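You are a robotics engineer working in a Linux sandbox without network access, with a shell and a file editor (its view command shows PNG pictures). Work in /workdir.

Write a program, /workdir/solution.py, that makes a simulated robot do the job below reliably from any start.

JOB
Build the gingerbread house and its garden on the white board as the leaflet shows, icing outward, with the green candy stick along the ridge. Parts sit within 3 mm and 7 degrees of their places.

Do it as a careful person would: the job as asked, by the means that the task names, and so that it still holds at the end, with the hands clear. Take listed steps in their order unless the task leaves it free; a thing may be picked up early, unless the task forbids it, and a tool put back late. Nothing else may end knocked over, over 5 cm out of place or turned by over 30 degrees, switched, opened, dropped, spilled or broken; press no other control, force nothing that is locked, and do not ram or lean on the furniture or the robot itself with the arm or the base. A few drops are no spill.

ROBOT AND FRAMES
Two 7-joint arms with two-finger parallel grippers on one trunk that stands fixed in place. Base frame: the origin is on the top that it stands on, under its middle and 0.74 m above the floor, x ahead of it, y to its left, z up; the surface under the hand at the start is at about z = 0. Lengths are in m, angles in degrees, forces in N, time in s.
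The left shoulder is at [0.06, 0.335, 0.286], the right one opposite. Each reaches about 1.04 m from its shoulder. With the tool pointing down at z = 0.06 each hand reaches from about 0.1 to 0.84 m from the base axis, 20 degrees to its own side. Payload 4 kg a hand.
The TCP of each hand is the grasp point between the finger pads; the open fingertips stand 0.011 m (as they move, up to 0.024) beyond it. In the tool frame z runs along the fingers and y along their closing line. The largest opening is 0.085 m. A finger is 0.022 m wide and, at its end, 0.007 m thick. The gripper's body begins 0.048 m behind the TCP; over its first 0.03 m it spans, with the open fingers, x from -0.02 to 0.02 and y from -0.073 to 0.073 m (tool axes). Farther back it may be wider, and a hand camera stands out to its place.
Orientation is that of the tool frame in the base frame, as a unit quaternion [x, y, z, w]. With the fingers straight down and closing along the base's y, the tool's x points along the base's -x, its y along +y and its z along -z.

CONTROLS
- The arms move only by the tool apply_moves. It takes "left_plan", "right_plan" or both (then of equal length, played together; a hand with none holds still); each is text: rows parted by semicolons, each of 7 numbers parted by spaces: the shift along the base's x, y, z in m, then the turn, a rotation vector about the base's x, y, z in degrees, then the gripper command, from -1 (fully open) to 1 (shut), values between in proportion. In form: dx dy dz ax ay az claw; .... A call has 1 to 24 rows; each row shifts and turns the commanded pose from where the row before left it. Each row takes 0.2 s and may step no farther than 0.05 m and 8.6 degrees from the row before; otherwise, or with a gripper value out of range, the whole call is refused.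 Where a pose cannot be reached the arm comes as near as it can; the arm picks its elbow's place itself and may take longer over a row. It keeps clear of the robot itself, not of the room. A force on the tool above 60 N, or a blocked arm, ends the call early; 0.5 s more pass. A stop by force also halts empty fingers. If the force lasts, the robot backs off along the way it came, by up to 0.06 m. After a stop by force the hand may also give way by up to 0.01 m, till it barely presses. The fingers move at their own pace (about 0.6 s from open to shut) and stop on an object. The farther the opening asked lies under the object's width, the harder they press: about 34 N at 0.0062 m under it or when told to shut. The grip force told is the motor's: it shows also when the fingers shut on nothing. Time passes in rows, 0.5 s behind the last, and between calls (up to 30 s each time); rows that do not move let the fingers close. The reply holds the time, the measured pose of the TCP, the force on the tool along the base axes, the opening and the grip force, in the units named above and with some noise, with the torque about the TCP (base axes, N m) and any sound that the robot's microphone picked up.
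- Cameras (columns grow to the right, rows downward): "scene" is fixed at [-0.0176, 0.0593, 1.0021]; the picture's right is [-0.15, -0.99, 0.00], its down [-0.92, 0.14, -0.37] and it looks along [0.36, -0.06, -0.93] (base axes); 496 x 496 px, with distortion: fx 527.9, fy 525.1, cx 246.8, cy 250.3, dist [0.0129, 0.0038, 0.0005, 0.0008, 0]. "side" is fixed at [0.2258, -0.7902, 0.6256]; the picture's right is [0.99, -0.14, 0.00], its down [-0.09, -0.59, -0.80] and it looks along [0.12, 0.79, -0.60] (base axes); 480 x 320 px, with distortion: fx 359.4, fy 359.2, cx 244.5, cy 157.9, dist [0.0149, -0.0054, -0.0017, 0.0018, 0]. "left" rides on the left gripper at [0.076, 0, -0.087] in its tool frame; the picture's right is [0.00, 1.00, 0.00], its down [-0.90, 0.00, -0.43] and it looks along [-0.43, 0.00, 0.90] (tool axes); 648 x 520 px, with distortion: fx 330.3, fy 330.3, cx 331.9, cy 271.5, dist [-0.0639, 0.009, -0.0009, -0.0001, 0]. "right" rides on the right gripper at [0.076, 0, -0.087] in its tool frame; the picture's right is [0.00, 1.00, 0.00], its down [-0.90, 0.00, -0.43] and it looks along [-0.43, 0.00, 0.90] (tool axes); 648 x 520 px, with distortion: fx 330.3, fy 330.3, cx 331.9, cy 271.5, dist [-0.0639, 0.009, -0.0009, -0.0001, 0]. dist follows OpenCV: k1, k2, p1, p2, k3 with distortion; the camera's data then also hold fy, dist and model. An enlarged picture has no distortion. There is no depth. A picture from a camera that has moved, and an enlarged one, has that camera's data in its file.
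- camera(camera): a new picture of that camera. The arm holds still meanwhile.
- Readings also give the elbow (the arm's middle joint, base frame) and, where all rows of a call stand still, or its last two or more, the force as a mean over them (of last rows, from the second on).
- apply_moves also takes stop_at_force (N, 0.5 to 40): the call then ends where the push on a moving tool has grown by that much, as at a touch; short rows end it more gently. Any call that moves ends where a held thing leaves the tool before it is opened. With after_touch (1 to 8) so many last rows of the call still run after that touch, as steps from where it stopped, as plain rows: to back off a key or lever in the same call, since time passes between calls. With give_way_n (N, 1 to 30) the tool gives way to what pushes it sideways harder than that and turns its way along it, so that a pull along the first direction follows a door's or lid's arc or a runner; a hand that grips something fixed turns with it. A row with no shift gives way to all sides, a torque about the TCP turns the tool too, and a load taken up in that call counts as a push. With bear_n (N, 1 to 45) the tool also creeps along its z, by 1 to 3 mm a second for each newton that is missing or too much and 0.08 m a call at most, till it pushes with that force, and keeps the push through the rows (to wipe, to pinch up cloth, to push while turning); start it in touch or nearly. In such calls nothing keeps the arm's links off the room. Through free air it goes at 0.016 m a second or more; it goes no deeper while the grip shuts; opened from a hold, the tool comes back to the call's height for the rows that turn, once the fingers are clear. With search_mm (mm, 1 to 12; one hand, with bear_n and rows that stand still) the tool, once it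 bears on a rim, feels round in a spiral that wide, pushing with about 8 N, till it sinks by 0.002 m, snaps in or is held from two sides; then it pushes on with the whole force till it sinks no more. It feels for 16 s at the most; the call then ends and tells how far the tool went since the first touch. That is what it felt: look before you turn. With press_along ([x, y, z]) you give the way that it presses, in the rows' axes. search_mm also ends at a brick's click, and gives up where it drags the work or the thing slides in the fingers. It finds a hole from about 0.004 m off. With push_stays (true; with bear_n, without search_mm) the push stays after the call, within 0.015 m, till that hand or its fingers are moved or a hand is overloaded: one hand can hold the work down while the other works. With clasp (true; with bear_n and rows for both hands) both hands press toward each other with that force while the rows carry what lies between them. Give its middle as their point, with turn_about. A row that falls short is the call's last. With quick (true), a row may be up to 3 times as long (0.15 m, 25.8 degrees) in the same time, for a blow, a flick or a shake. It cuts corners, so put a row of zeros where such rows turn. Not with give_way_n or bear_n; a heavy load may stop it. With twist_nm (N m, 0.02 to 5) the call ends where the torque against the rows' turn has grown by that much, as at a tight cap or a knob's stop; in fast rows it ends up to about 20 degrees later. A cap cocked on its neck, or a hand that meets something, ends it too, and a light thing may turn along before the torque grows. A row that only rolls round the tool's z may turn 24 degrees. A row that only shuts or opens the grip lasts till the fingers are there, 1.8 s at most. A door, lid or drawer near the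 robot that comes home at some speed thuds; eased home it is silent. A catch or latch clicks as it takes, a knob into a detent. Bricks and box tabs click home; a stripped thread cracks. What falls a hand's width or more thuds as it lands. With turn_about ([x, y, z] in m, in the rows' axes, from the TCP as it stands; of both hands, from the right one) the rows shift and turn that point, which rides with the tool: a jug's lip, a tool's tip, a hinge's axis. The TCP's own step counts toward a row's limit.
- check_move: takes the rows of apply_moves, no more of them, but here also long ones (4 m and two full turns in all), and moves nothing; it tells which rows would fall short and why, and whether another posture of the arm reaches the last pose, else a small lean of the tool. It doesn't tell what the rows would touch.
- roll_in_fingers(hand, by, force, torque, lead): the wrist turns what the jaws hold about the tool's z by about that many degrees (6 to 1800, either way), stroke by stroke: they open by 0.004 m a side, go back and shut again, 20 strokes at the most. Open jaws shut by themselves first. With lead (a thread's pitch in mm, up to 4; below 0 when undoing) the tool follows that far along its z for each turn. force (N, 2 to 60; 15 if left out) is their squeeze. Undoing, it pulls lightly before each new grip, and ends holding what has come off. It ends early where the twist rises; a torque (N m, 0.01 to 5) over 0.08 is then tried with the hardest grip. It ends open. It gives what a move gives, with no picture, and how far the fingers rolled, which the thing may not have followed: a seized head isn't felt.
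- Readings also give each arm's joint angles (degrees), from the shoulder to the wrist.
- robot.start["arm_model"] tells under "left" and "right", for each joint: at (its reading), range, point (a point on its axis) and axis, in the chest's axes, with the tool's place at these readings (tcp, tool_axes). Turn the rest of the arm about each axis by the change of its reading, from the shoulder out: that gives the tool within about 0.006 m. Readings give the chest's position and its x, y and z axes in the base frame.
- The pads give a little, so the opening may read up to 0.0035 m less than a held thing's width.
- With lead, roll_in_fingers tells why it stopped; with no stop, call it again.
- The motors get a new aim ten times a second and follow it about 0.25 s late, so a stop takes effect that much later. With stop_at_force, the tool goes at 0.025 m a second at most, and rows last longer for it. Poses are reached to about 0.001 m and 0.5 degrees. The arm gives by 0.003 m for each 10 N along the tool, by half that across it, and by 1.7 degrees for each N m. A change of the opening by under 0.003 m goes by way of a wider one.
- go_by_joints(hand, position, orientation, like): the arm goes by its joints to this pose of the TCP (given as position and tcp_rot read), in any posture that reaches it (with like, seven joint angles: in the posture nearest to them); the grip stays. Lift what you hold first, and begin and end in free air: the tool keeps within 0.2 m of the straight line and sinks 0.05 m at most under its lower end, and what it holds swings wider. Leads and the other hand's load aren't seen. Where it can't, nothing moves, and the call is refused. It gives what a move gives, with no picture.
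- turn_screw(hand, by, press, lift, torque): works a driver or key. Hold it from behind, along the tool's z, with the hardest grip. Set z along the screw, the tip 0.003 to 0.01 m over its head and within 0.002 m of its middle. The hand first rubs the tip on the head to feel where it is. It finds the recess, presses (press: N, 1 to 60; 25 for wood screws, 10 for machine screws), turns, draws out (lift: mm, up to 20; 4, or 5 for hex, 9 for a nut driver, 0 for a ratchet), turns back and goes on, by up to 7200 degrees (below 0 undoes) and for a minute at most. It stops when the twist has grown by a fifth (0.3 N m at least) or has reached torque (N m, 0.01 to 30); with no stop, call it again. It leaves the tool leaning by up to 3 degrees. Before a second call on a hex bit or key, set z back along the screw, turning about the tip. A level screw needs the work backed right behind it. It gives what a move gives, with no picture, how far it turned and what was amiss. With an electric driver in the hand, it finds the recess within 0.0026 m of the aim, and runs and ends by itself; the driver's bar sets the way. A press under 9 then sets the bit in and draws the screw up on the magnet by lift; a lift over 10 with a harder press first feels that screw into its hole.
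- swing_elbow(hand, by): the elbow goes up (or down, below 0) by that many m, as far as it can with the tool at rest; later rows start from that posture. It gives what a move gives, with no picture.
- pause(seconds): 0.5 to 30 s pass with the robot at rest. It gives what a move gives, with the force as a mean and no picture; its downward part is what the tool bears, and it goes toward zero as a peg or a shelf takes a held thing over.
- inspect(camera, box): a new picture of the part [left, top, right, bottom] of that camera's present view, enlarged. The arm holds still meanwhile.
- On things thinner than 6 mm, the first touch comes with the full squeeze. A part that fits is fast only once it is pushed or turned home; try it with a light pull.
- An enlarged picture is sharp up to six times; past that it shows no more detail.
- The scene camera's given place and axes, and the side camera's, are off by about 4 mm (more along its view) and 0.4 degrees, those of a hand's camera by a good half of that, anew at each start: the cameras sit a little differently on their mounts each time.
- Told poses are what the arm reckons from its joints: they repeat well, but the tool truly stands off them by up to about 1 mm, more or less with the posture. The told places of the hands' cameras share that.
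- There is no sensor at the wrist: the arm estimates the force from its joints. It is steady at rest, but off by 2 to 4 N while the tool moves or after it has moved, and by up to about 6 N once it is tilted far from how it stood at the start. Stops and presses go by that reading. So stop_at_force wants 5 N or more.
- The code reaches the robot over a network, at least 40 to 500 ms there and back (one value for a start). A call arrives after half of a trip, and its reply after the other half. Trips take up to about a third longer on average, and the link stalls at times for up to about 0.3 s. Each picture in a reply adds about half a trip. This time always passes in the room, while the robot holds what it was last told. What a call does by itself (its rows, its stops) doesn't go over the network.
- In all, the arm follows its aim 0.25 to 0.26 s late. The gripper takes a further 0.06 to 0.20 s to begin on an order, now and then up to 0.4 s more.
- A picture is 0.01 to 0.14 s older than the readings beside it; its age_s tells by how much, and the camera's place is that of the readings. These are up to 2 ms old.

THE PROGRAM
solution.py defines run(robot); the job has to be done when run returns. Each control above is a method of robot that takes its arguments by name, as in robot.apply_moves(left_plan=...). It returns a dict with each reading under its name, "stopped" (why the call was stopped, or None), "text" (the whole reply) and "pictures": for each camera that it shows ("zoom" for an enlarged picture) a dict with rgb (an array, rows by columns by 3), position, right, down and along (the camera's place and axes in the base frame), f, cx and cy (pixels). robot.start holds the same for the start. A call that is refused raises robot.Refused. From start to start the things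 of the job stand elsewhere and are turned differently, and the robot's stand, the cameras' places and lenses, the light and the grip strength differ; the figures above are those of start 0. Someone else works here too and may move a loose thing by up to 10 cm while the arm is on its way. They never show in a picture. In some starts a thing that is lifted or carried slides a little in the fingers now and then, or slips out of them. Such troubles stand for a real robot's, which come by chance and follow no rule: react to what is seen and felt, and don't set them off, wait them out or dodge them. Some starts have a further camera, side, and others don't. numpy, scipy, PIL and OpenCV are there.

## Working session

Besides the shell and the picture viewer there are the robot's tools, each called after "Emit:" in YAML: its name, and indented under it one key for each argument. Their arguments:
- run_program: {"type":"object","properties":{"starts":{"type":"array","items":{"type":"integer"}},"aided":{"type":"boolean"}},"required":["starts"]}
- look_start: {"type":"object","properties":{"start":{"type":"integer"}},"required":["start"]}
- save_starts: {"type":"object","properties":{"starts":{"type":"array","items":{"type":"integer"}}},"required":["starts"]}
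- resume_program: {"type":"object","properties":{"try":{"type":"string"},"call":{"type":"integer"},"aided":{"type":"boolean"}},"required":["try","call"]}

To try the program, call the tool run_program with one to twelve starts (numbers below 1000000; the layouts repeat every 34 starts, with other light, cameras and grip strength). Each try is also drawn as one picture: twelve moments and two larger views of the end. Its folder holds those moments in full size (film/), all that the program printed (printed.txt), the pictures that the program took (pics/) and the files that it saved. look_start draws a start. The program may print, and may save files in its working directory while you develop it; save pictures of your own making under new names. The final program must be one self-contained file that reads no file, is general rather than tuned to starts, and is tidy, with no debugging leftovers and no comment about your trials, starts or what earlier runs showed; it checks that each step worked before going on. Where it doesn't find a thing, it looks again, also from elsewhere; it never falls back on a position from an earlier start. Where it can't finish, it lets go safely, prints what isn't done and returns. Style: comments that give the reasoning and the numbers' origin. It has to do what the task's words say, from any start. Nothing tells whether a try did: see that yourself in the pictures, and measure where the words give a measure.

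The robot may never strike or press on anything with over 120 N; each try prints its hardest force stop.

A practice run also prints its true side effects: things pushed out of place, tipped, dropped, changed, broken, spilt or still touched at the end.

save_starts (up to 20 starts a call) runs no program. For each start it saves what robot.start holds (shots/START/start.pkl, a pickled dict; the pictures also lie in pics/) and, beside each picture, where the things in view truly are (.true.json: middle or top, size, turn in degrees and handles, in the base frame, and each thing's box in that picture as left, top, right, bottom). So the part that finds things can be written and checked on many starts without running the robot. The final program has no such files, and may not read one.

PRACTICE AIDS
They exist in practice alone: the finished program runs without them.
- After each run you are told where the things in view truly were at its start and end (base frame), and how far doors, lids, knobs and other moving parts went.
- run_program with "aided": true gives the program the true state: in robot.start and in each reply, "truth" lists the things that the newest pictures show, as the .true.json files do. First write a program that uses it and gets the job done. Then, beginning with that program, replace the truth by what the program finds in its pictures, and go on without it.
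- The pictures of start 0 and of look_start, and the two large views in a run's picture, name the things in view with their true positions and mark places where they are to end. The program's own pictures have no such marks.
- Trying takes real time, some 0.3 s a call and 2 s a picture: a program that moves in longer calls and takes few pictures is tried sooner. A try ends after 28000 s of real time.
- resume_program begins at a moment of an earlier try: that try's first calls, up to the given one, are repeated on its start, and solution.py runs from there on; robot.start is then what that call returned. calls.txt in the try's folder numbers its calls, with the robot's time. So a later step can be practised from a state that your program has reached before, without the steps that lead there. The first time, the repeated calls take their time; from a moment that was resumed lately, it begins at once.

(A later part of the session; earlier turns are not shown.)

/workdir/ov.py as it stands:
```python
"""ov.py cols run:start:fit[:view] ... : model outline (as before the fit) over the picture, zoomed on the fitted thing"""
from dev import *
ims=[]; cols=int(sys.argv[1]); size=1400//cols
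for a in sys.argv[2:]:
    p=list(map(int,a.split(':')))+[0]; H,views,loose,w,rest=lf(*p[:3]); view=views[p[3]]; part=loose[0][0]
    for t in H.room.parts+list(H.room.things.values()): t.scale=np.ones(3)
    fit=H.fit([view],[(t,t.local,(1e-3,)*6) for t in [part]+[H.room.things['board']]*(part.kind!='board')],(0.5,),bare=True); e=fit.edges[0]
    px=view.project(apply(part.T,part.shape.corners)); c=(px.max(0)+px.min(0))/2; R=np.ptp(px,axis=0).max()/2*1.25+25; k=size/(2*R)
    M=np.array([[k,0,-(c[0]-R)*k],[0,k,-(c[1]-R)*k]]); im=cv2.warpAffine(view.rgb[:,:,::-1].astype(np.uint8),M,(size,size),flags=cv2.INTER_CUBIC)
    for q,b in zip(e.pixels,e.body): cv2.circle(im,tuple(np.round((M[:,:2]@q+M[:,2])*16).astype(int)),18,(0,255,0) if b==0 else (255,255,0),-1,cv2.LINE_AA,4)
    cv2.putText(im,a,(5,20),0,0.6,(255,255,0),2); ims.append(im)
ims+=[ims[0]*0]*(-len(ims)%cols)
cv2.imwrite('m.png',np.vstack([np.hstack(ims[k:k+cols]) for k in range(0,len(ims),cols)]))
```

View /workdir/m.png

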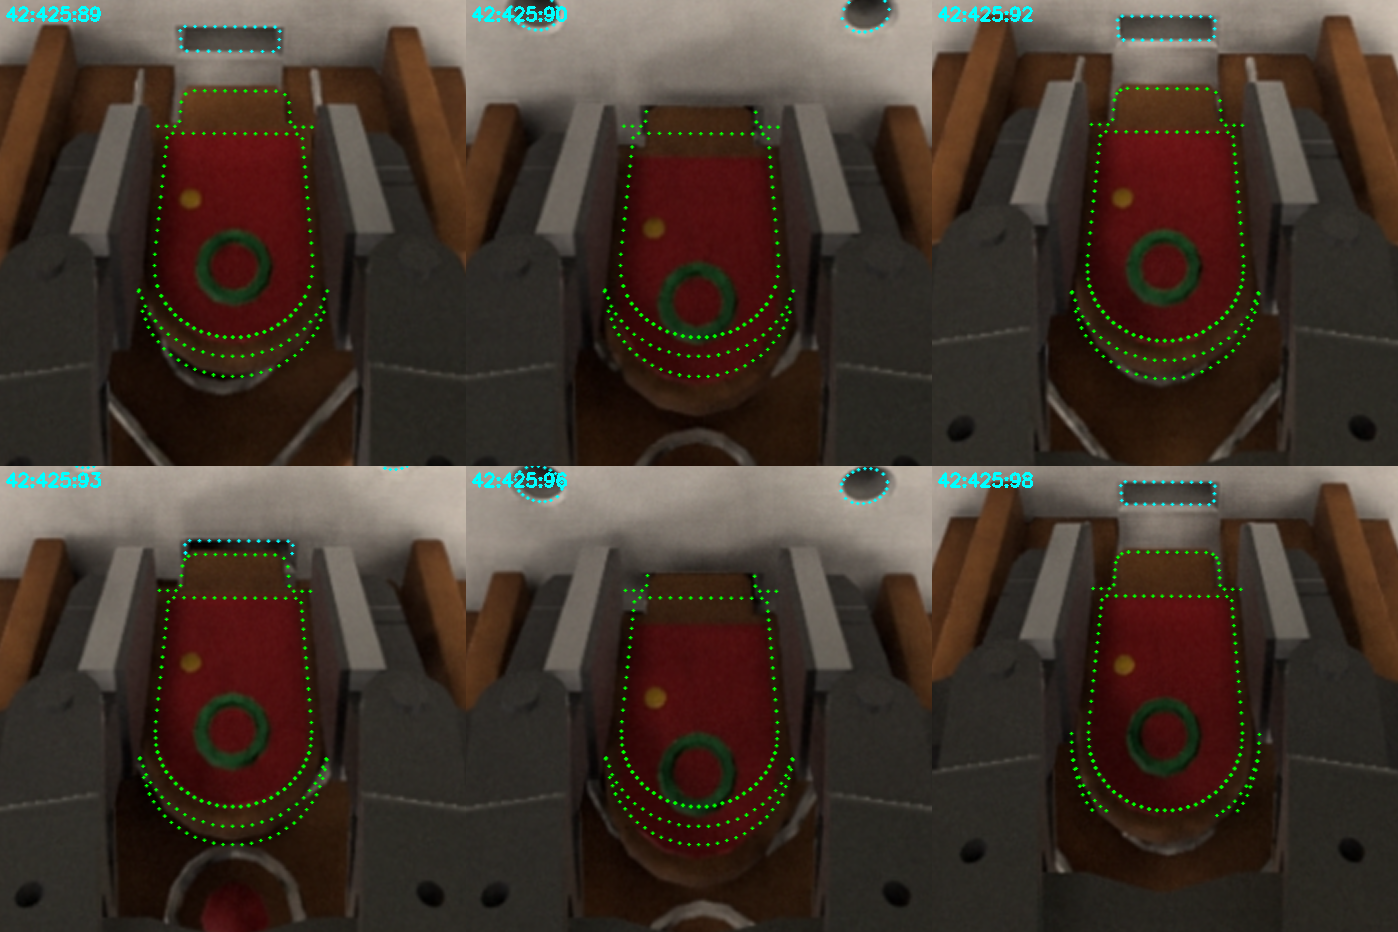

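```bash
cd /workdir && for d in runs/04[012]_start* runs/038_start* runs/037_start*; do echo -n "$(basename $d): "; awk '/plan door [0-9]/{p=1; s=""; g=$0} /plan tabbed/{p=0} p&&/ slide /{s=s" | "$5" "substr($0,index($0,"["))} p&&/ grip /{s=s" g"$8} END{print substr(g,length(g)-34), s}' $d/out.txt | sed -E 's/ +/ /g' | cut -c1-210; done
```

```text
040_start377: 2 [ 0. 0.26 -0.97] [ 0. -6. 7.] g28.1 g0.6 g2.1 | 0.99 [ 0. 0. 0.1 0.1 0. -0.1] | 1.0 [ 0.1 0.2 0.1 0.5 -0.1 0.1] | 0.99 [ 0.1 0.5 0.9 1.5 -0.1 0.1]
040_start380: 2 [ 0. 0.26 -0.97] [ 0. -6. 7.] g1.6 | 0.98 [ 0. 0.3 -3.9 1. -0.1 -0.4] | 0.98 [-0.1 -0.4 0.4 -1.1 0. -0.1] | 0.99 [-0. -0. 0.8 -0. -0.1 -0.2]
040_start386: 2 [ 0. 0.26 -0.97] [ 0. -6. 7.] g25.9 g1.6 | 1.0 [ 0.1 0. 0.3 0.1 -0.2 0. ] | 0.99 [0. 0.2 0.4 0.6 0.1 0.1] | 0.99 [ 0. 0.4 0.6 1.2 -0.1 0.1]
040_start389: 2 [ 0. 0.26 -0.97] [ 0. -6. 7.] g2.4 | 1.0 [ 0.1 0. -2. 0. 0. 0.1] | 0.97 [ 0.1 -0. 0.1 -0. 0.1 0.2] | 1.0 [0.1 0.1 1.5 0.3 0. 0.1]
040_start390: 2 [ 0. 0.5 -0.87] [ 0. -5. 10.] g2.2 | 1.0 [ 0.1 0.4 0.2 1.4 -0.1 -0.1] | 1.0 [ 0. 0.7 0.3 2.2 0.1 -0. ] | 1.0 [-0. 1. 1.1 3.2 -0. 0. ]
040_start392: 2 [ 0. 0.5 -0.87] [ 0. -5. 10.] g2.5 | 1.0 [-0.2 0.3 -0.6 1. 0.2 0.1] | 1.0 [-0.1 0.6 -0.5 1.8 0.2 0. ] | 0.99 [-0.1 0.4 1.3 1.3 0.2 0.1]
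040_start396: 2 [ 0. 0.5 -0.87] [ 0. -5. 10.] g1.9 | 0.99 [ 0.1 -0.1 -0.3 -0.5 0. 0.1] | 0.99 [0. 0.5 0. 1.5 0.2 0.1] | 0.96 [0.1 0.4 1.4 1.1 0. 0. ]
040_start397: 2 [ 0. 0.5 -0.87] [ 0. -5. 10.] g2.9 | 1.0 [0.1 0.5 0.5 1.4 0.1 0.2] | 1.0 [ 0.1 0.3 0.7 1.1 -0. 0.1] | 1.0 [ 0.1 0.8 0.8 2.5 0. -0. ]
040_start398: 2 [ 0. 0.26 -0.97] [ 0. -6. 7.] g20.1 g1.4 | 1.0 [ 0. -0.1 -1.8 -0.4 -0. -0. ] | 1.0 [ 0. -0.4 -2.1 -1.4 -0.1 0. ] | 0.96 [ 0. 0.3 1.2 0.8 -0.1 0.1]
040_start399: 2 [ 0. 0.5 -0.87] [ 0. -5. 10.] g3.8 | 1.0 [ 0.1 -0.1 -0.5 -0.4 -0.1 0.1] | 1.0 [ 0.1 0.8 -0.3 2.5 -0.1 0.2] | 1.0 [ 0.1 0.3 0.1 1. -0.1 0.2]
040_start403: 2 [ 0. 0.5 -0.87] [ 0. -5. 10.] g1.7 | 1.0 [-0.1 0.2 -0.5 0.5 0.2 0.1] | 0.99 [ 0. 0.5 -0.3 1.7 0. 0.1] | 0.98 [ 0. 0.3 1.9 1. -0. 0.2]
040_start405: 2 [ 0. 0.26 -0.97] [ 0. -6. 7.] g2.0 | 0.99 [ 0. -0. 0.4 -0. -0.2 -0.1] | 0.98 [-0. 0.4 0.5 1.3 -0.2 0. ] | 0.99 [-0. 0.4 1.2 1.1 -0.1 0.1]
041_start408: 2 [ 0. 0.26 -0.97] [ 0. -6. 7.] g1.2 | 0.99 [ 0.1 0.1 -0.4 0.2 0.3 0.2] | 1.0 [ 0.2 0.3 -0.2 0.9 0.1 0.2] | 0.99 [ 0.1 0.3 -0.2 0.9 0.1 0.2]
041_start409: 2 [ 0. 0.5 -0.87] [ 0. -5. 10.] g1.5 | 1.0 [ 0. 0.1 -0.5 0.2 -0.1 -0.2] | 1.0 [-0. 0.3 -0.4 0.9 0. -0.2] | 0.99 [ 0. 0.1 0.6 0.4 0.1 -0.1]
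041_start410: 2 [ 0. 0.26 -0.97] [ 0. -6. 7.] g1.5 | 1.0 [-0. -0. -0.2 -0. -0. -0.2] | 0.99 [-0. 0.3 -0.1 0.9 -0.1 -0.1] | 0.99 [-0. 0.3 0.7 0.8 0.1 0. ]
041_start412: 2 [ 0. 0.26 -0.97] [ 0. -6. 7.] g3.0 | 0.99 [ 0.1 0.1 -0.2 0.3 -0.1 0. ] | 0.98 [ 0.1 0.2 -0. 0.6 -0.1 0.1] | 0.99 [ 0. 0.4 0.4 1.2 -0.1 0. ]
041_start413: 2 [ 0. 0.5 -0.87] [ 0. -5. 10.] g1.5 | 1.0 [ 0.1 0.2 -0.1 0.6 -0.3 0. ] | 0.99 [0.1 0.5 0.1 1.6 0. 0.1] | 0.99 [0. 0.4 1.4 1.3 0.1 0. ]
041_start415: 2 [ 0. 0.5 -0.87] [ 0. -5. 10.] g2.3 | 1.0 [ 0.1 -0.1 -0.2 -0.4 -0.2 -0. ] | 0.99 [ 0.1 0.4 0.1 1.3 -0.2 -0.1] | 0.98 [0.1 0.3 1. 1. 0. 0. ]
041_start416: 2 [ 0. 0.26 -0.97] [ 0. -6. 7.] g2.5 | 1.0 [0. 0.1 0.5 0.3 0. 0.1] | 0.99 [ 0. 0.3 0.5 0.9 -0.1 0.1] | 1.0 [ 0.1 0.4 0.5 1.1 -0. -0. ]
041_start417: 2 [ 0. 0.26 -0.97] [ 0. -6. 7.] g2.3 | 1.0 [ 0. 0.1 0.4 0.2 -0. -0.1] | 1.0 [-0. 0.2 0.5 0.7 0.2 0.1] | 0.98 [ 0.1 0.1 0.9 0.4 -0.1 0. ]
041_start418: 2 [ 0. 0.26 -0.97] [ 0. -6. 7.] g2.2 | 0.96 [0.1 0.2 0.3 0.7 0.1 0. ] | 0.97 [0.1 0.2 0.4 0.5 0.1 0. ] | 0.98 [0.1 0.4 0.7 1.4 0.2 0.2]
041_start419: 2 [ 0. 0.26 -0.97] [ 0. -6. 7.] g17.9 g1.3 | 0.98 [ 0. -0. -0.5 -0.1 0.1 0.1] | 1.0 [ 0.1 0.3 -0.4 1. -0.1 0.1] | 1.0 [0. 0.1 1.8 0.3 0. 0. ]
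041_start421: 2 [ 0. 0.26 -0.97] [ 0. -6. 7.] g2.1 | 0.99 [ 0.1 -0. -0.8 -0.1 0.1 0.1] | 0.99 [ 0. -0.3 -0.5 -0.9 -0. 0.1] | 0.99 [-0. -0.2 -0.5 -0.7 0.1 0.1]
041_start432: 2 [ 0. 0.26 -0.97] [ 0. -6. 7.] g1.6 | 0.99 [ 0.2 -0. 0.1 -0.1 -0.1 -0.4] | 0.99 [ 0.1 0.2 0.2 0.5 -0.1 0.1] | 1.0 [ 0.1 0.4 1.1 1.3 -0.1 0.2]
042_start422: 2 [ 0. 0.26 -0.97] [ 0. -6. 7.] g1.5 | 0.98 [0.1 0.5 1. 1.5 0. 0.1] | 0.98 [ 0. 0.3 1.3 0.9 -0. 0.2] | 0.99 [0.1 0. 1.5 0.1 0.1 0.2]
042_start425: 4 [-0. 0.5 -0.87] [-0. -5. 9.] | 0.66 [ 0.3 -1.8 2.6 -5.9 -0.3 0.2] | 0.61 [ 0.3 -0.4 6.3 -1.4 -0.3 0.2] | 0.5 [ 0.2 0.4 10.2 1.3 -0.3 0. ] | 0.53 [ 0.2 -0.5 11. -1.7 -0.2 0.1]
042_start427: 2 [ 0. 0.26 -0.97] [ 0. -6. 7.] g17.4 | 0.96 [ 0.1 0.1 0. 0.3 -0.4 -0.2] | 0.98 [-0. 0.5 -0. 1.5 -0.1 -0.1] | 0.98 [-0. 0.2 1.7 0.7 -0. 0. ]
042_start428: 2 [ 0. 0.26 -0.97] [ 0. -6. 7.] g1.8 | 0.85 [ 0. -0. 0. 0. 0. 0.] | 0.85 [ 0. -0. 0. 0. 0. 0.] | 0.85 [ 0. -0. 0. 0. 0. 0.]
042_start429: 2 [ 0. 0.5 -0.87] [ 0. -5. 10.] g1.5 | 1.0 [-0. 0.3 -0.4 1.1 0. -0.2] | 0.98 [ 0.1 0.6 -0.1 1.8 -0.1 0.2] | 1.0 [-0. 0.9 1.6 2.7 0.1 0.1]
042_start434: 2 [ 0. 0.26 -0.97] [ 0. -6. 7.] g1.6 | 1.0 [ 0.1 -0.1 -0.2 -0.3 0. 0.1] | 0.99 [-0. 0.3 -0. 1. 0.3 0.1] | 0.99 [ 0. 0.2 0.7 0.7 -0.1 0.1]
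042_start435: 2 [ 0. 0.26 -0.97] [ 0. -6. 7.] g0.7 g1.3 | 1.0 [ 0.1 0.2 -0.1 0.6 -0.1 -0. ] | 1.0 [ 0. 0.3 -0. 0.9 -0. -0.1] | 0.96 [-0. 0.4 1.5 1.2 -0. -0.1]
042_start436: 2 [ 0. 0.26 -0.97] [ 0. -6. 7.] g0.1 g1.4 | 0.99 [ 0.1 -0.1 -0.4 -0.2 0. 0.1] | 0.99 [ 0.1 0.5 -0.2 1.7 -0.1 -0. ] | 0.97 [ 0.1 0.5 0.8 1.5 -0.2 0. ]
042_start438: 2 [ 0. 0.5 -0.87] [ 0. -5. 10.] g3.1 | 1.0 [0. 0.2 0.4 0.6 0.3 0.1] | 1.0 [-0. 0.5 0.5 1.5 0.3 0.1] | 0.99 [-0. 0.7 1.7 2.1 -0. -0. ]
042_start440: 2 [ 0. 0.26 -0.97] [ 0. -6. 7.] g1.9 | 0.99 [ 0. 0.1 0.3 0.4 -0. 0. ] | 0.98 [0. 0.3 0.2 0.9 0.1 0.1] | 0.98 [ 0. 0.4 0.5 1.3 0. -0. ]
042_start441: 2 [ 0. 0.26 -0.97] [ 0. -6. 7.] g2.7 | 0.99 [ 0.1 0.3 1.4 0.9 -0.3 -0.5] | 0.98 [ 0.1 0.2 1.8 0.5 0.1 -0.1] | 0.99 [ 0. -0.1 1.9 -0.3 0.1 -0.1]
042_start467: 2 [ 0. 0.5 -0.87] [ 0. -5. 10.] g3.0 | 1.0 [ 0.1 -0.3 -0.3 -0.9 -0. 0. ] | 0.97 [-0. 0.6 -0.1 1.8 0.1 -0. ] | 1.0 [ 0. 0.9 -0.1 2.9 0. 0.1]
038_start107: 2 [ 0. 0.5 -0.87] [ 0. -5. 10.] g1.6 | 1.0 [ 0.2 0. -0.9 0.1 -0.4 -0.2] | 0.99 [ 0.1 0.4 -0.5 1.3 -0.2 -0.1] | 0.99 [ 0.1 0.7 1.1 2.3 -0. 0.1]
038_start113: 2 [ 0. 0.26 -0.97] [ 0. -6. 7.] g1.7 | 1.0 [ 0.1 0.1 -0.1 0.4 -0.1 0.2] | 1.0 [ 0.2 -0.2 0.2 -0.5 0.3 0.4] | 0.98 [ 0.1 0.4 0.7 1.2 -0. 0.1]
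038_start122: 2 [ 0. 0.26 -0.97] [ 0. -6. 7.] g17.8 | 0.85 [ 0. 0. -0. 0. 0. 0.] | 0.85 [ 0. 0. -0. 0. 0. 0.] | 0.85 [ 0. 0. -0. 0. 0. 0.]
038_start130: 2 [ 0. 0.26 -0.97] [ 0. -6. 7.] g6.6 | 0.99 [ 0. -0.1 -0.1 -0.2 -0.1 -0.1] | 1.0 [ 0. -0. -0.1 -0.1 0. -0.1] | 0.98 [ 0. -0. 0.9 -0.1 -0.1 -0.1]
038_start306: 2 [ 0. 0.26 -0.97] [ 0. -6. 7.] g26.1 | 0.85 [ 0. -0. 0. -0. -0. 0.] | 0.85 [ 0. -0. 0. -0. -0. 0.] | 0.85 [ 0. -0. 0. -0. -0. 0.]
038_start310: 2 [ 0. 0.26 -0.97] [ 0. -6. 7.] g2.1 | 0.98 [ 0.2 0. -0.3 0.1 -0.3 -0.1] | 0.99 [ 0.2 0.5 -0.2 1.5 -0.3 -0.1] | 0.99 [ 0.1 0.5 1. 1.6 -0. -0.1]
038_start313: 2 [ 0. 0.5 -0.87] [ 0. -5. 10.] g1.6 | 1.0 [ 0.1 -0.2 -0.4 -0.5 -0.2 -0.1] | 0.99 [ 0.1 0.3 -0.1 1. -0.2 -0.1] | 0.99 [ 0.1 0.3 1.1 0.9 -0. 0. ]
038_start315: 2 [ 0. 0.26 -0.97] [ 0. -6. 7.] g23.6 g2.1 | 0.97 [ 0.1 0.1 0.2 0.3 -0.1 0. ] | 1.0 [ 0.1 0.4 0.1 1.4 -0. -0. ] | 0.99 [0.1 0.2 1.1 0.6 0.1 0.2]
038_start319: 2 [ 0. 0.26 -0.97] [ 0. -6. 7.] g1.8 | 0.99 [ 0. 0.1 -0.5 0.3 -0.1 -0.1] | 0.97 [-0. 0.6 -0.4 1.9 -0. -0.1] | 0.99 [ 0. 0. 1.4 0. 0.2 -0.1]
038_start325: 2 [ 0. 0.5 -0.87] [ 0. -5. 10.] g2.3 | 1.0 [-0. 0.1 0.1 0.2 0. -0.1] | 0.99 [ 0. 0.2 0.6 0.5 -0.3 -0.2] | 0.98 [-0. 0.6 1.6 1.9 -0.1 -0.1]
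038_start330: 2 [ 0. 0.26 -0.97] [ 0. -6. 7.] g1.7 | 0.99 [ 0.1 0.1 -0.1 0.3 -0.3 -0.1] | 0.99 [ 0. -0.2 0.1 -0.6 -0.2 -0. ] | 0.98 [-0. 0.4 0.4 1.3 -0.1 -0.1]
038_start333: 2 [ 0. 0.26 -0.97] [ 0. -6. 7.] g2.3 | 0.99 [ 0.1 0. -0.2 0.1 -0.3 -0.2] | 0.99 [ 0. -0.1 -0. -0.2 -0.2 -0. ] | 0.99 [ 0. 0.4 0.5 1.2 -0.1 -0.1]
037_start104: 2 [ 0. 0.26 -0.97] [ 0. -6. 7.] g1.6 | 0.99 [ 0. 0.2 0.1 0.6 -0.2 0.1] | 0.99 [-0. 0.2 0.1 0.7 -0.1 0.1] | 0.98 [-0. 0.3 0.8 0.9 0. 0. ]
037_start107: 2 [ 0. 0.5 -0.87] [ 0. -5. 10.] g1.6 | 1.0 [ 0.1 0.4 -0.3 1.2 -0.3 -0.1] | 0.99 [ 0.2 0.6 -0.1 2. -0.4 -0. ] | 0.99 [ 0. 0.6 1.1 2. -0. 0.1]
037_start110: 2 [ 0. 0.26 -0.97] [ 0. -6. 7.] g2.9 | 0.99 [ 0. -0. 0.2 -0. 0.4 0.2] | 1.0 [0.1 0.8 0.3 2.6 0.1 0.3] | 0.98 [0.1 0.3 0.5 1.1 0.1 0. ]
037_start113: 2 [ 0. 0.26 -0.97] [ 0. -6. 7.] g2.0 | 1.0 [ 0.1 -0. 0.2 -0. 0.1 0.1] | 1.0 [ 0. -0. 0.5 -0.1 0.2 0.2] | 0.99 [ 0.1 -0.3 1.1 -1. -0.1 0. ]
037_start116: 2 [ 0. 0.26 -0.97] [ 0. -6. 7.] g2.4 | 0.97 [ 0.1 0.1 0.6 0.2 -0. 0.2] | 0.99 [ 0.2 0.7 0.6 2.2 -0.1 0.1] | 0.99 [0.1 0.5 1.2 1.4 0.1 0.1]
037_start119: 2 [ 0. 0.26 -0.97] [ 0. -6. 7.] g2.1 | 0.99 [-0. 0.5 0.5 1.7 0.2 -0.2] | 1.0 [ 0. 0.3 0.7 0.9 0.1 -0.2] | 0.99 [-0. 0.5 1.2 1.4 -0.2 -0.1]
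037_start122: 2 [ 0. 0.26 -0.97] [ 0. -6. 7.] g1.5 | 0.85 [0. 0. 0. 0. 0. 0.] | 0.85 [0. 0. 0. 0. 0. 0.] | 0.85 [0. 0. 0. 0. 0. 0.]
037_start123: 2 [ 0. 0.26 -0.97] [ 0. -6. 7.] g0.1 g1.2 | 0.97 [-0.1 0.3 -0.3 0.9 -0. -0.3] | 0.98 [-0.1 0. -0.1 0.1 0. -0. ] | 1.0 [-0.1 0.5 2.2 1.5 0. -0.2]
037_start128: 2 [ 0. 0.5 -0.87] [ 0. -5. 10.] g26.3 g1.5 | 1.0 [-0. 0.1 -0.5 0.4 -0. -0.2] | 0.97 [-0. 0.3 -0.1 1. -0.1 0. ] | 1.0 [ 0. 0.2 1.2 0.5 -0. -0.1]
037_start130: 2 [ 0. 0.26 -0.97] [ 0. -6. 7.] g1.5 | 0.97 [ 0.1 0.2 -0.1 0.6 -0.3 -0.1] | 1.0 [-0. 0.2 -0. 0.7 -0. -0.1] | 0.99 [ 0. 0.2 1.3 0.8 -0.2 -0.1]
037_start132: 2 [ 0. 0.5 -0.87] [ 0. -5. 10.] g1.3 | 0.99 [-0.1 0.2 0.2 0.6 0. -0.1] | 0.98 [-0.1 0.7 0.2 2.1 -0.1 -0.1] | 1.0 [-0.1 0.6 0.5 1.9 0.1 -0.1]
037_start135: 2 [ 0. 0.26 -0.97] [ 0. -6. 7.] g1.5 | 1.0 [-0. 0.2 -0.1 0.6 -0.1 -0.3] | 0.98 [ 0. 0.3 -0. 0.8 0.1 -0. ] | 0.99 [-0. 0.3 1. 0.8 0.1 0. ]
```

```bash
cd /workdir && export OMP_NUM_THREADS=1 && python ov.py 3 42:425:416 42:425:418 42:425:421 42:425:424 42:425:430 42:425:436; awk '$1>=386' runs/042_start425/out.txt | grep -v refit | cut -c1-200 | head -40
```

```text
 386   796 f441   fingers [  0.93 134.19]
 386   796 f446 !! door: it can't be made out in the fingers
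 389   805 f446 over board 0.99 1.0 [4. 1.]
 389   805 f446 over large rack 0.84 0.83 [4. 1.]
 389   805 f446 over small rack 0.89 0.89 [2. 0.]
 389   805 f446 over leaflet 1.0 1.0 [0. 0.]
 389   805 f446 plan door 1.0 [('leave', 'left', 'door')] 30.4 [-0.    0.5  -0.87] [-0. -5.  9.]
 393   823 f453  slide 0.66 212 [ 0.3 -1.8  2.6 -5.9 -0.3  0.2]
 398   830 f453   line [0 0 0] [ 0.6  0.6 -0.4]
 400   832 f458  slide 0.61 214 [ 0.3 -0.4  6.3 -1.4 -0.3  0.2]
 402   834 f458  in 0.2 [-0.1 -0.2 -0.2  0.  -0.2 -0.1]
 402   834 f463  slide 0.5 139 [ 0.2  0.4 10.2  1.3 -0.3  0. ]
 404   837 f468  slide 0.53 217 [ 0.2 -0.5 11.  -1.7 -0.2  0.1]
 404   837 f468 !! door: it has slid in the fingers
 404   837 f468 putting the door down: no free way for the right arm
 404   837 f468 putting the door down: no free way for the right arm
 404   837 f468 putting the door down: no free way for the right arm
 404   837 f468 putting the door down: no free way for the right arm
 404   837 f468 putting the door down: no free way for the right arm
 404   837 f468 putting the door down: no free way for the right arm
 404   837 f468 putting the door down: no free way for the right arm
 404   837 f468 putting the door down: no free way for the right arm
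 426   925 f474 putting the door down: it isn't where it was let go
 428   930 f474 not done: door, tabbed tree half, pointed tree half, left roof, right roof, candy stick, left fence, right fence, left cane, right cane, lollipop
 428   930 f474 real 1955 cpu 229
```

View /workdir/m.png

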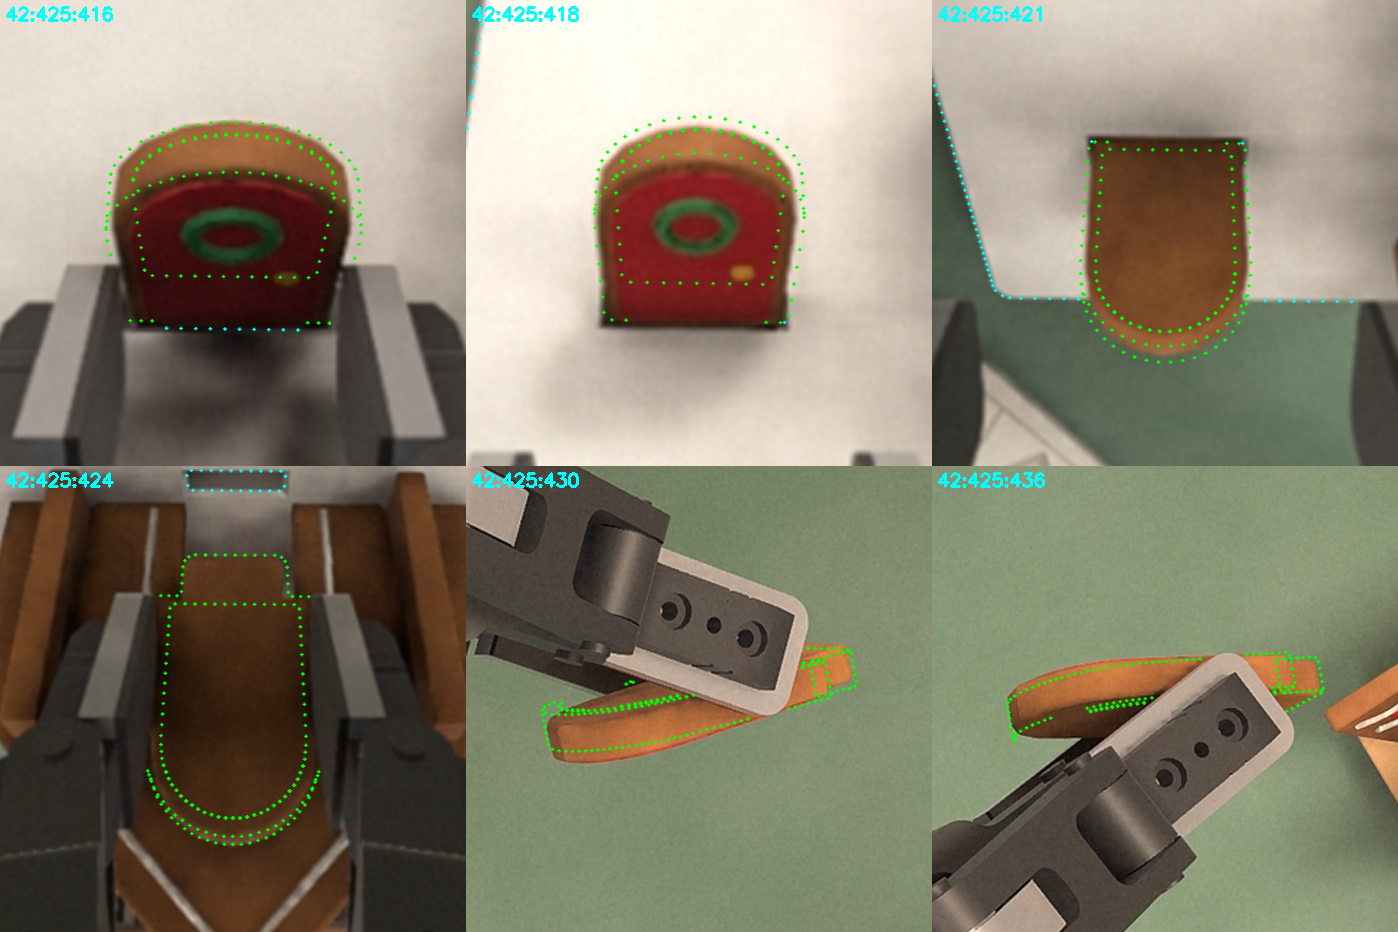

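```bash
cd /workdir && cat src/j_survey.py
```

```text
# ---------------------------------------------------------------- finding the things

def standing(thing, spread):
    """A thing on the table, for fit: it may be off by spread mm. The arm errs by 0.5 mm and 0.1 degrees."""
    return thing, thing.local, (spread, spread, 0.6, 0.1, 0.1, spread / 4)


def adrift(part, distance, angle):
    """A part that may be off in any direction."""
    return part, part.local @ shift(*part.shape.middle), (distance,) * 3 + (angle,) * 3


def resting(part, distance, angle):
    """A part that lies on something: it may be off along that, but not into it."""
    return part, shift(*apply(part.local, part.shape.middle)), (distance, distance, 0.4, 0.5, 0.5, angle)


def slotted(part):
    """A part in a slot or hole: 0.5 mm of play lets it shift and lean a little."""
    if part.kind in LYING and abs(part.T[2, 2]) < 0.7:  # nothing holds the stick lengthwise on the ridge
        return part, part.local @ shift(*part.shape.middle), (0.5, 0.5, 2.0, 0.5, 0.5, 0)
    if part.kind in LYING:
        return part, part.local, (0.4, 0.4, 0.2, 2.0, 2.0, 8.0 * (part.kind == "cane"))
    return part, part.local, (0.4, 0.4, 0.5 if part.kind == "roof" else 0.1, 1.0, 0.1, 0.5)


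def rooted(part):
    """The pose of candy in a hole, with its foot at the bottom of that; the pictures only show its top well."""
    foot = part.seat.poses[0][:3, 3]
    lean = np.cross(part.local[:3, 2], unit(apply(part.local, vec(0, 0, 65)) - foot))
    return pose((turn(*np.degrees(lean)) @ part.local)[:3, :3], foot)


def gripped(part, distance, angle):
    """A part between the pads: it can slide along them and turn about their closing line. Held by its
    narrow or round sides, it can also rock."""
    closing = np.abs(part.local[1, :3])
    rocking = 0.15 if part.base.held_width < 20 else max(3.0, 0.7 * angle * (part.kind in LYING))
    return (part, pose(part.local[:3, :3], (0, 0, 15)),
            np.r_[0.15 + distance * (1 - closing), rocking + angle * closing])


def outline_points(thing):
    """A dozen points on a thing, to tell how much of it is in sight."""
    corners = thing.shape.corners
    return apply(thing.T, corners[np.linspace(0, len(corners) - 1, 12).astype(int)])


def over(base, points, margin=0):
    """Whether points are over the board or a rack."""
    return (np.abs(apply(inv(base.T), points)[..., :2]) < base.shape.corners.max(0)[:2] + margin).all(-1)


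def settled(part, T, heights):
    """The pose in which the part lies flat at one of these heights, if that is what T was measured as; else T."""
    T, middle = level(T) if part.kind in ROUND and abs(T[2, 2]) < 0.7 else T, shift(*part.shape.middle)
    for lying, height in itertools.product(LYING.get(part.kind, FLAT), heights):
        ground = T @ inv(lying)
        rest = flat(*ground[:2, 3], yaw_of(ground), height) @ lying
        if near(rest @ middle, T @ middle, 3, 6):
            return rest
    return T


OBLIQUE = (-45, -30, -15, 45, 60, 75)  # tilts of the hand that give a view from 30 to 60 degrees off the vertical


class Survey(Hands):

    def search(self, view):
        pole = [(vec(-15 - 0.14 * z, 0, z), 70 if z < 120 else 25) for z in range(40, 700, 15)]
        return Search(view, pole + [s for arm in self.room.arms if arm is not view.arm for s in arm.spheres()])

    def spot(self, search, thing, last=None):
        """Puts the thing where it fits the picture best, and tells how well; 1 is enough to be sure of it.

        If its last pose is given, it is looked for within the 10 cm by which someone may have moved it.
        """
        leaflet, found = thing.kind == "leaflet", [(0.0, thing.T)]

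        def allowed(places):
            yaw = np.radians(places[:, 2])
            normals = np.c_[0.866 * np.sin(yaw), -0.866 * np.cos(yaw), np.full(len(yaw), 0.5)]
            seen = (unit(search.view.T[:3, 3] - places * (1, 1, 0)) * normals).sum(1) > (0.45 if leaflet else -1)
            if last is None:
                return seen
            return seen & (np.linalg.norm(places[:, :2] - last[:2, 3], axis=1) < 140) & (np.cos(yaw - np.radians(yaw_of(last))) > 0.3)

        for score, place in search.best(thing, self.room.on(thing), allowed):
            thing.put(flat(*place, REST_HEIGHT[thing.kind]))
            support = self.fit([search.view], [standing(thing, 20)], (5, 5, 3, 2, 1)).support()[0]
            found.append((score + 0.5 * support if leaflet else (score + 2 * support) / 2.3, thing.T))
        merit, T = max(found, key=lambda item: item[0])
        thing.put(T)
        return merit

    def overviews(self, distance):
        """Pictures of the table, for as long as more are wanted: the scene camera's, then the hands' from above."""
        for arm in sorted(self.room.arms, key=lambda arm: arm.T[2, 3]):
            if arm.T[2, 3] < 220 and self.reaches(arm, [arm.T, shift(z=70) @ arm.T]):
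                self.slide(arm, shift(z=70) @ arm.T)
            self.park(arm)
        yield self.look("scene")
        for x, y in ((420, 0), (300, 350), (300, -350), (120, 150), (120, -150)):
            try:
                yield self.visit(self.room.arms, vec((x, y, 0)), distance, without=self.room.known())
            except NoWay as trouble:
                print(trouble)

    def find_furniture(self):
        room, away = self.room, flat(5000, 0, 0)
        for kind in ("board", "large rack", "small rack", "leaflet"):
            room.things[kind] = thing = Thing(kind, away)
            room.parts += [Thing(part, T, thing, rack_seat(kind, part, T)) for part, T in RACK_PLACES.get(kind, [])]
        best = {thing: (0.0, away) for thing in room.things.values()}
        for view in self.overviews(560):
            search = self.search(view)
            for thing in sorted(best, key=lambda thing: best[thing][0] < 1):
                if best[thing][0] < 1:
                    best[thing] = max(best[thing], (self.spot(search, thing), thing.T), key=lambda item: item[0])
                    thing.put(best[thing][1])
                    print("found", thing.kind, round(best[thing][0], 2), thing.T[:2, 3].round(), round(yaw_of(thing.T)))  #D
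                if best[thing][0] >= 1:
                    search.cover([thing] + room.on(thing))
            if min(merit for merit, _ in best.values()) >= 1:
                return
        for thing, (merit, _) in best.items():
            if merit < 0.6:
                raise Failed(f"the {thing.kind} can't be found")

    def examine(self, arms, base):
        """Measures the board or a rack from close above. From afar, it looks much the same from both ends."""
        for _ in range(3):
            view, tries = self.visit(arms, base.T[None, :3, 3], 300, without=self.room.parts), []
            for T in spun(base.T, 2):
                base.put(T)
                tries.append((self.fit([view], [standing(base, 10)], (8, 5, 3) + FINE).support()[0], base.T))
            print("examine", base.kind, [round(m, 2) for m, _ in tries])  #D
            support, T = max(tries, key=lambda item: item[0])
            base.put(T)
            if support > 0.65:
                return view
            self.spot(self.search(view), base)
        raise Failed(f"the {base.kind} can't be made out")

    def survey(self):
        room = self.room
        rise = {arm: max(380 - arm.T[2, 3], 0) for arm in room.arms}
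        plans = [self.plan(arm, [shift(z=z) @ arm.T for z in np.linspace(0, rise[arm], 6)]) for arm in room.arms]
        self.call("apply_moves", **plans[0], **plans[1])
        self.find_furniture()
        room.unknown = []

        # Each hand looks at the board and at the nearer rack, which also tells how its camera sits.
        board, racks = room.things["board"], [room.things["large rack"], room.things["small rack"]]
        if sum(np.linalg.norm(a.chain.shoulder - r.T[:3, 3]) - np.linalg.norm(a.chain.shoulder - o.T[:3, 3])
               for a, r, o in zip(room.arms, racks, racks[::-1])) > 0:
            racks.reverse()
        for arm, rack in zip(room.arms, racks):
            views = [self.examine([arm], base) for base in (board, rack)]
            # A hand's camera sits about 2 mm and 0.25 degrees off its told place.
            fit = self.fit(views, [standing(board, 5), standing(rack, 5)], (5, 3) + FINE, views, (2, 2, 2, 0.3, 0.3, 0.3))
            arm.mount_error = small(fit.x[-6:])
            print("calibrated", arm.name, fit.x[-6:].round(2), np.round([fit.of[board][0], fit.of[rack][0]], 2))  #D
        # What the hands have measured shows the scene camera's error, which is twice that.
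        loose = [standing(base, 1) for base in [board] + racks] + [standing(room.things["leaflet"], 15)]
        told = self.scene.T
        fit = self.fit([self.scene], loose, (8, 5, 3, 2, 1), [self.scene], (5, 5, 8, 0.5, 0.5, 0.5))
        self.scene_error = self.scene.T @ inv(told)
        print("scene", fit.x[-6:].round(1), [round(fit.of[t][0], 2) for t in room.things.values()], fit.x[[0, 1, 6, 7, 12, 13, 18, 19]].round(1))  #D
        lollipop = Thing("lollipop", board.T)
        lollipop.lose()
        room.parts.append(lollipop)
        for view in self.overviews(450):
            if self.find_lollipop(lollipop, view):
                break

    def look_over(self):
        """Clears the scene camera's view, and finds again whatever of the board, racks and leaflet was moved."""
        search, strays = self.search(next(self.overviews(0))), []
        for thing in self.room.things.values():
            old = thing.T
            staying = self.fit([search.view], [standing(thing, 4)], COARSE[1:-1]).support()[0]
            self.spot(search, thing, old)
            support = self.fit([search.view], [standing(thing, 1)], COARSE[2:-1]).support()[0]
            print("over", thing.kind, round(staying, 2), round(support, 2), np.round(apart(old, thing.T)))  #D
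            if support > staying - 0.03 and not near(old, thing.T, *((25, 8) if thing.kind == "leaflet" else (9, 3))):
                strays.append(thing)
            else:
                thing.put(old)
        for thing in strays:
            if thing.kind != "leaflet":
                self.examine(self.room.arms, thing)

    def locate(self, base, view, bare=False):
        """Measures the board or a rack anew in a hand's view; the arms' errors differ by 3 mm between postures.

        The parts on it help to find it, but lean a little; its openings are best measured bare.
        """
        if self.refit([view], standing(base, 3), 0.7, COARSE) < 0.7:
            raise Failed(f"the {base.kind} isn't where it was")
        if bare:
            self.refit([view], standing(base, 1), 0.7, FINE[1:], bare=True)

    def align(self, view, base, bare=False):
        """Corrects the view's pose by the board or rack in it, so that it can be used together with others."""
        before = base.local
        self.refit([view], (base, before, (2.5, 2.5, 2, 0.3, 0.3, 0.6)), 0.6, COARSE)
        if bare:
            self.refit([view], standing(base, 1), 0.7, FINE[1:], bare=True)
        correction, base.local = before @ inv(base.local), before
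        view.T, view.tool = correction @ view.T, correction @ view.tool
        return view

    def find_lollipop(self, part, view):
        """Finds the yellow head, on the table or on a rack, and then the white stick that leaves it."""
        search = self.search(view)
        for pixel, area in search.blobs("yellow")[:3]:
            base = next((t for t in self.room.bases() if over(t, view.on_level(pixel, t.T[2, 3] + 13))), None)
            head = view.on_level(pixel, 13 + (base.T[2, 3] if base else 0))
            if not 0.1 < area / (np.pi * (13 * view.f / apply(inv(view.T), head)[2]) ** 2) < 1.6:
                continue
            if view.f / apply(inv(view.T), head)[2] < 1:
                return self.find_lollipop(part, self.closer(view, head, 110))
            poses = [shift(*head) @ turn(z=yaw) @ turn(y=-tilt) @ shift(z=-67)
                     for tilt in (81, 180) for yaw in range(0, 360, 3)]
            stick = grid([0], [0], range(2, 50, 3))
            along = np.array([apply(T, stick) for T in poses])
            sideways = unit(np.cross(along[:, -1] - along[:, 0], along[:, 0] - view.T[:3, 3]))[:, None]
            light = [np.log(view.colours(view.project(along + d * sideways))[..., 2] + 8) for d in (0, -6, 6)]
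            ridge = (light[0] - np.maximum(light[1], light[2])).clip(-0.1, 0.3).mean(1)
            part.put(poses[ridge.argmax()])
            fit = self.fit([view], [(part, shift(*head), (3, 3, 1, 2, 2, 3))], (3, 1.5, 0.8, 0.5))
            print("lollipop", head.round(), ridge.max().round(2), part.T[:3, 2].round(2), fit.x.round(1), np.round(fit.of[part], 2))  #D
            if fit.of[part][0] > 0.5:
                part.lost = False
                return True
        return False

    def strays(self, view):
        room = self.room
        bodies = [(thing.shape, thing.T) for thing in room.known()] + [(room.backdrop, np.eye(4))]
        if view.arm:
            bodies += [(shape(view.width), view.tool) for shape in (finger_pads, finger_bodies)]
        return Strays(self.search(view), bodies)

    def two_views(self, centre, distance, base):
        """Pictures of a spot from above and from some 45 degrees off that."""
        points, tilts = centre + grid((-15, 15), (-15, 15), (5,)), OBLIQUE + (0, 15, 30)
        first = self.visit(self.room.arms, points, distance, tilts, liking=lambda sight: -sight[:, 2] ** 3)
        way = unit(centre - first.T[:3, 3])
        second = self.visit(self.room.arms, points, distance, tilts,
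                            liking=lambda sight: (4 - 4 * sight @ way).clip(0, 1) * (-1.4 * sight[:, 2]).clip(0, 1))
        return [self.align(view, base) for view in (first, second)]

    def face_up(self, part, view):
        """A large plate has the same outline from both sides; the icing tells which one is seen."""
        middle = part.shape.middle
        points = apply(part.T, middle + grid(np.linspace(-0.5, 0.5, 25), [0], np.linspace(-0.4, 0.4, 25)) * 2 * middle[2])
        logs = np.log(view.colours(view.project(points)[None])[0] + 8)
        brown = logs[:, 0] - logs[:, 2]
        iced = (brown < 0.6 * np.percentile(brown, 70)).mean() > 0.03
        if iced != (apply(inv(part.T), view.T[:3, 3])[1] < 0):
            part.local = part.local @ turn(z=180)

    def likeliest(self, part, views, poses, distance, angle, depth=2):
        """Fits the part from each of these poses; gives the best result's support, and its pose.

        It can't reach more than depth into the table, the board or a rack.
        """
        tries = []
        for T in poses:
            part.put(T)
            self.fit(views, [adrift(part, distance, angle)], COARSE[:3])
            share, length = self.fit(views, [adrift(part, 1, 2)], FINE[1:]).of[part]
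            points = apply(part.T, part.shape.corners)
            ground = np.max([base.T[2, 3] * over(base, points, -4) for base in self.room.bases()], 0)
            sunk = max((ground - points[:, 2]).max() - depth, 0)
            tries.append((share * min(length / (3 * part.shape.radius), 1) - sunk / 30, part.T))
        print(" tries", part.kind, np.round([s for s, _ in tries], 2))  #D
        return max(tries, key=lambda item: item[0], default=(0.0, part.T))

    def pose_in(self, part, views, centre, base):
        """The pose of a lost part near centre that these views support best, with that support."""
        room, middle = self.room, shift(*part.shape.middle)
        # It may stand in an opening, where hardly any bare ground shows behind it; else its silhouette tells its pose.
        standing_up = [room.frame(seat) @ T for seat, T in room.openings_near(part, centre)]
        outlined = [part.T] if np.linalg.norm(apply(part.T, part.shape.middle) - centre) < 15 else []
        for T in silhouettes([self.strays(view) for view in views], part.shape, centre)[1]:
            if not any(near(T @ middle, other @ middle, 3, 8) for other in standing_up + outlined):
                outlined += spun(T, 2 if part.kind == "door" else 1)
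        support, T = self.likeliest(part, views, standing_up, 3, 6, 20)
        best = max((support + 0.03, T), self.likeliest(part, views, outlined, 3, 6), key=lambda item: item[0])
        if 0.45 < best[0] < 0.93:
            # Some of it fits. Most things end up lying flat, so all ways to do that are tried about there.
            x, y, z = apply(best[1], part.shape.middle)
            ground = base.T[2, 3] * (z > 15 and over(base, vec(x, y, z)))
            lying = [turn(z=yaw) @ T for T in LYING.get(part.kind, FLAT) for yaw in range(0, 360, 24)]
            lying = [shift(*(x, y, ground) - apply(T, part.shape.middle) * (1, 1, 0)) @ T for T in lying]
            best = max(best, self.likeliest(part, views, lying, 7, 6), key=lambda item: item[0])
        return best

    def make_out(self, part, centre):
        """Measures a lost part near centre, and tells whether it is there."""
        room, last, middle = self.room, part.T, shift(*part.shape.middle)
        base = min(room.bases(), key=lambda thing: np.linalg.norm(thing.T[:3, 3] - centre))
        views = self.two_views(centre, 170 + part.shape.radius, base)
        part.lost = False
        support, T = self.pose_in(part, views, centre, base)
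        print(" made out", part.kind, round(support, 2), T[:3, 3].round(), T[2, :3].round(2))  #D
        if support < 0.75:
            part.put(last)
            part.lose()
            return False

        part.put(settled(part, T, (0, base.T[2, 3])), base if over(base, apply(T, part.shape.middle), 20) else None)
        if part.kind in ("wall", "door gable", "window gable", "roof"):
            self.face_up(part, max(views, key=lambda view: abs(unit(apply(inv(T @ middle), view.T[:3, 3]))[1])))
        for seat, place in sorted(room.openings_near(part, centre), key=lambda item: apart(room.frame(item[0]) @ item[1], part.T)[1] // 20):
            local = inv(room.frame(seat)) @ part.T
            error = (local - place)[:3, 3]
            if (np.linalg.norm(np.cross(error, seat.way)) < 3 and -3 < -error @ seat.way < seat.depth
                    and local[:3, 2] @ place[:3, 2] > 0.98):
                part.local = place if part.kind not in LYING and near(local, place, 2, 5) else local
                part.base, part.seat = room.things[seat.base], seat
                break
        return True

    def find(self, part):
        """Looks for a lost part: around its last place, in the openings there, and then all over the table."""
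        last, tried = apply(part.T, part.shape.middle), []
        nearby = self.closer(self.scene, last * (1, 1, 0), 250)
        for view in itertools.chain([nearby], self.overviews(450)):
            strays = self.strays(view)
            places = [place for place in strays.places(part.shape) if place[0] > -40]  # no hand gets behind the post
            places = sorted(places, key=lambda place: np.linalg.norm(place - last))[:6]
            rated = [(silhouettes([strays], part.shape, place)[0][0] + np.linalg.norm(place - last) / 500, place) for place in places]
            if view is nearby:  # it may have dropped straight into an opening, or lie hidden beside the house
                rated.append((1.2, last) if self.room.openings_near(part, last) else (2.5, vec(*last[:2], 30)))
            if part.kind == "lollipop" and self.find_lollipop(part, view):
                rated.append((0, apply(part.T, part.shape.middle)))
                part.lose()
            print(" strays", [(round(m, 1), p.round()) for m, p in rated])  #D
            for misfit, place in sorted(rated, key=lambda item: item[0])[:3]:
                if misfit < 3 and all(np.linalg.norm(place - other) > 25 for other in tried):
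                    tried.append(place)
                    try:
                        if self.make_out(part, place):
                            return
                    except NoWay as trouble:
                        print(f"looking for the {part.kind}: {trouble}")
        raise NoWay("it can't be found")
```

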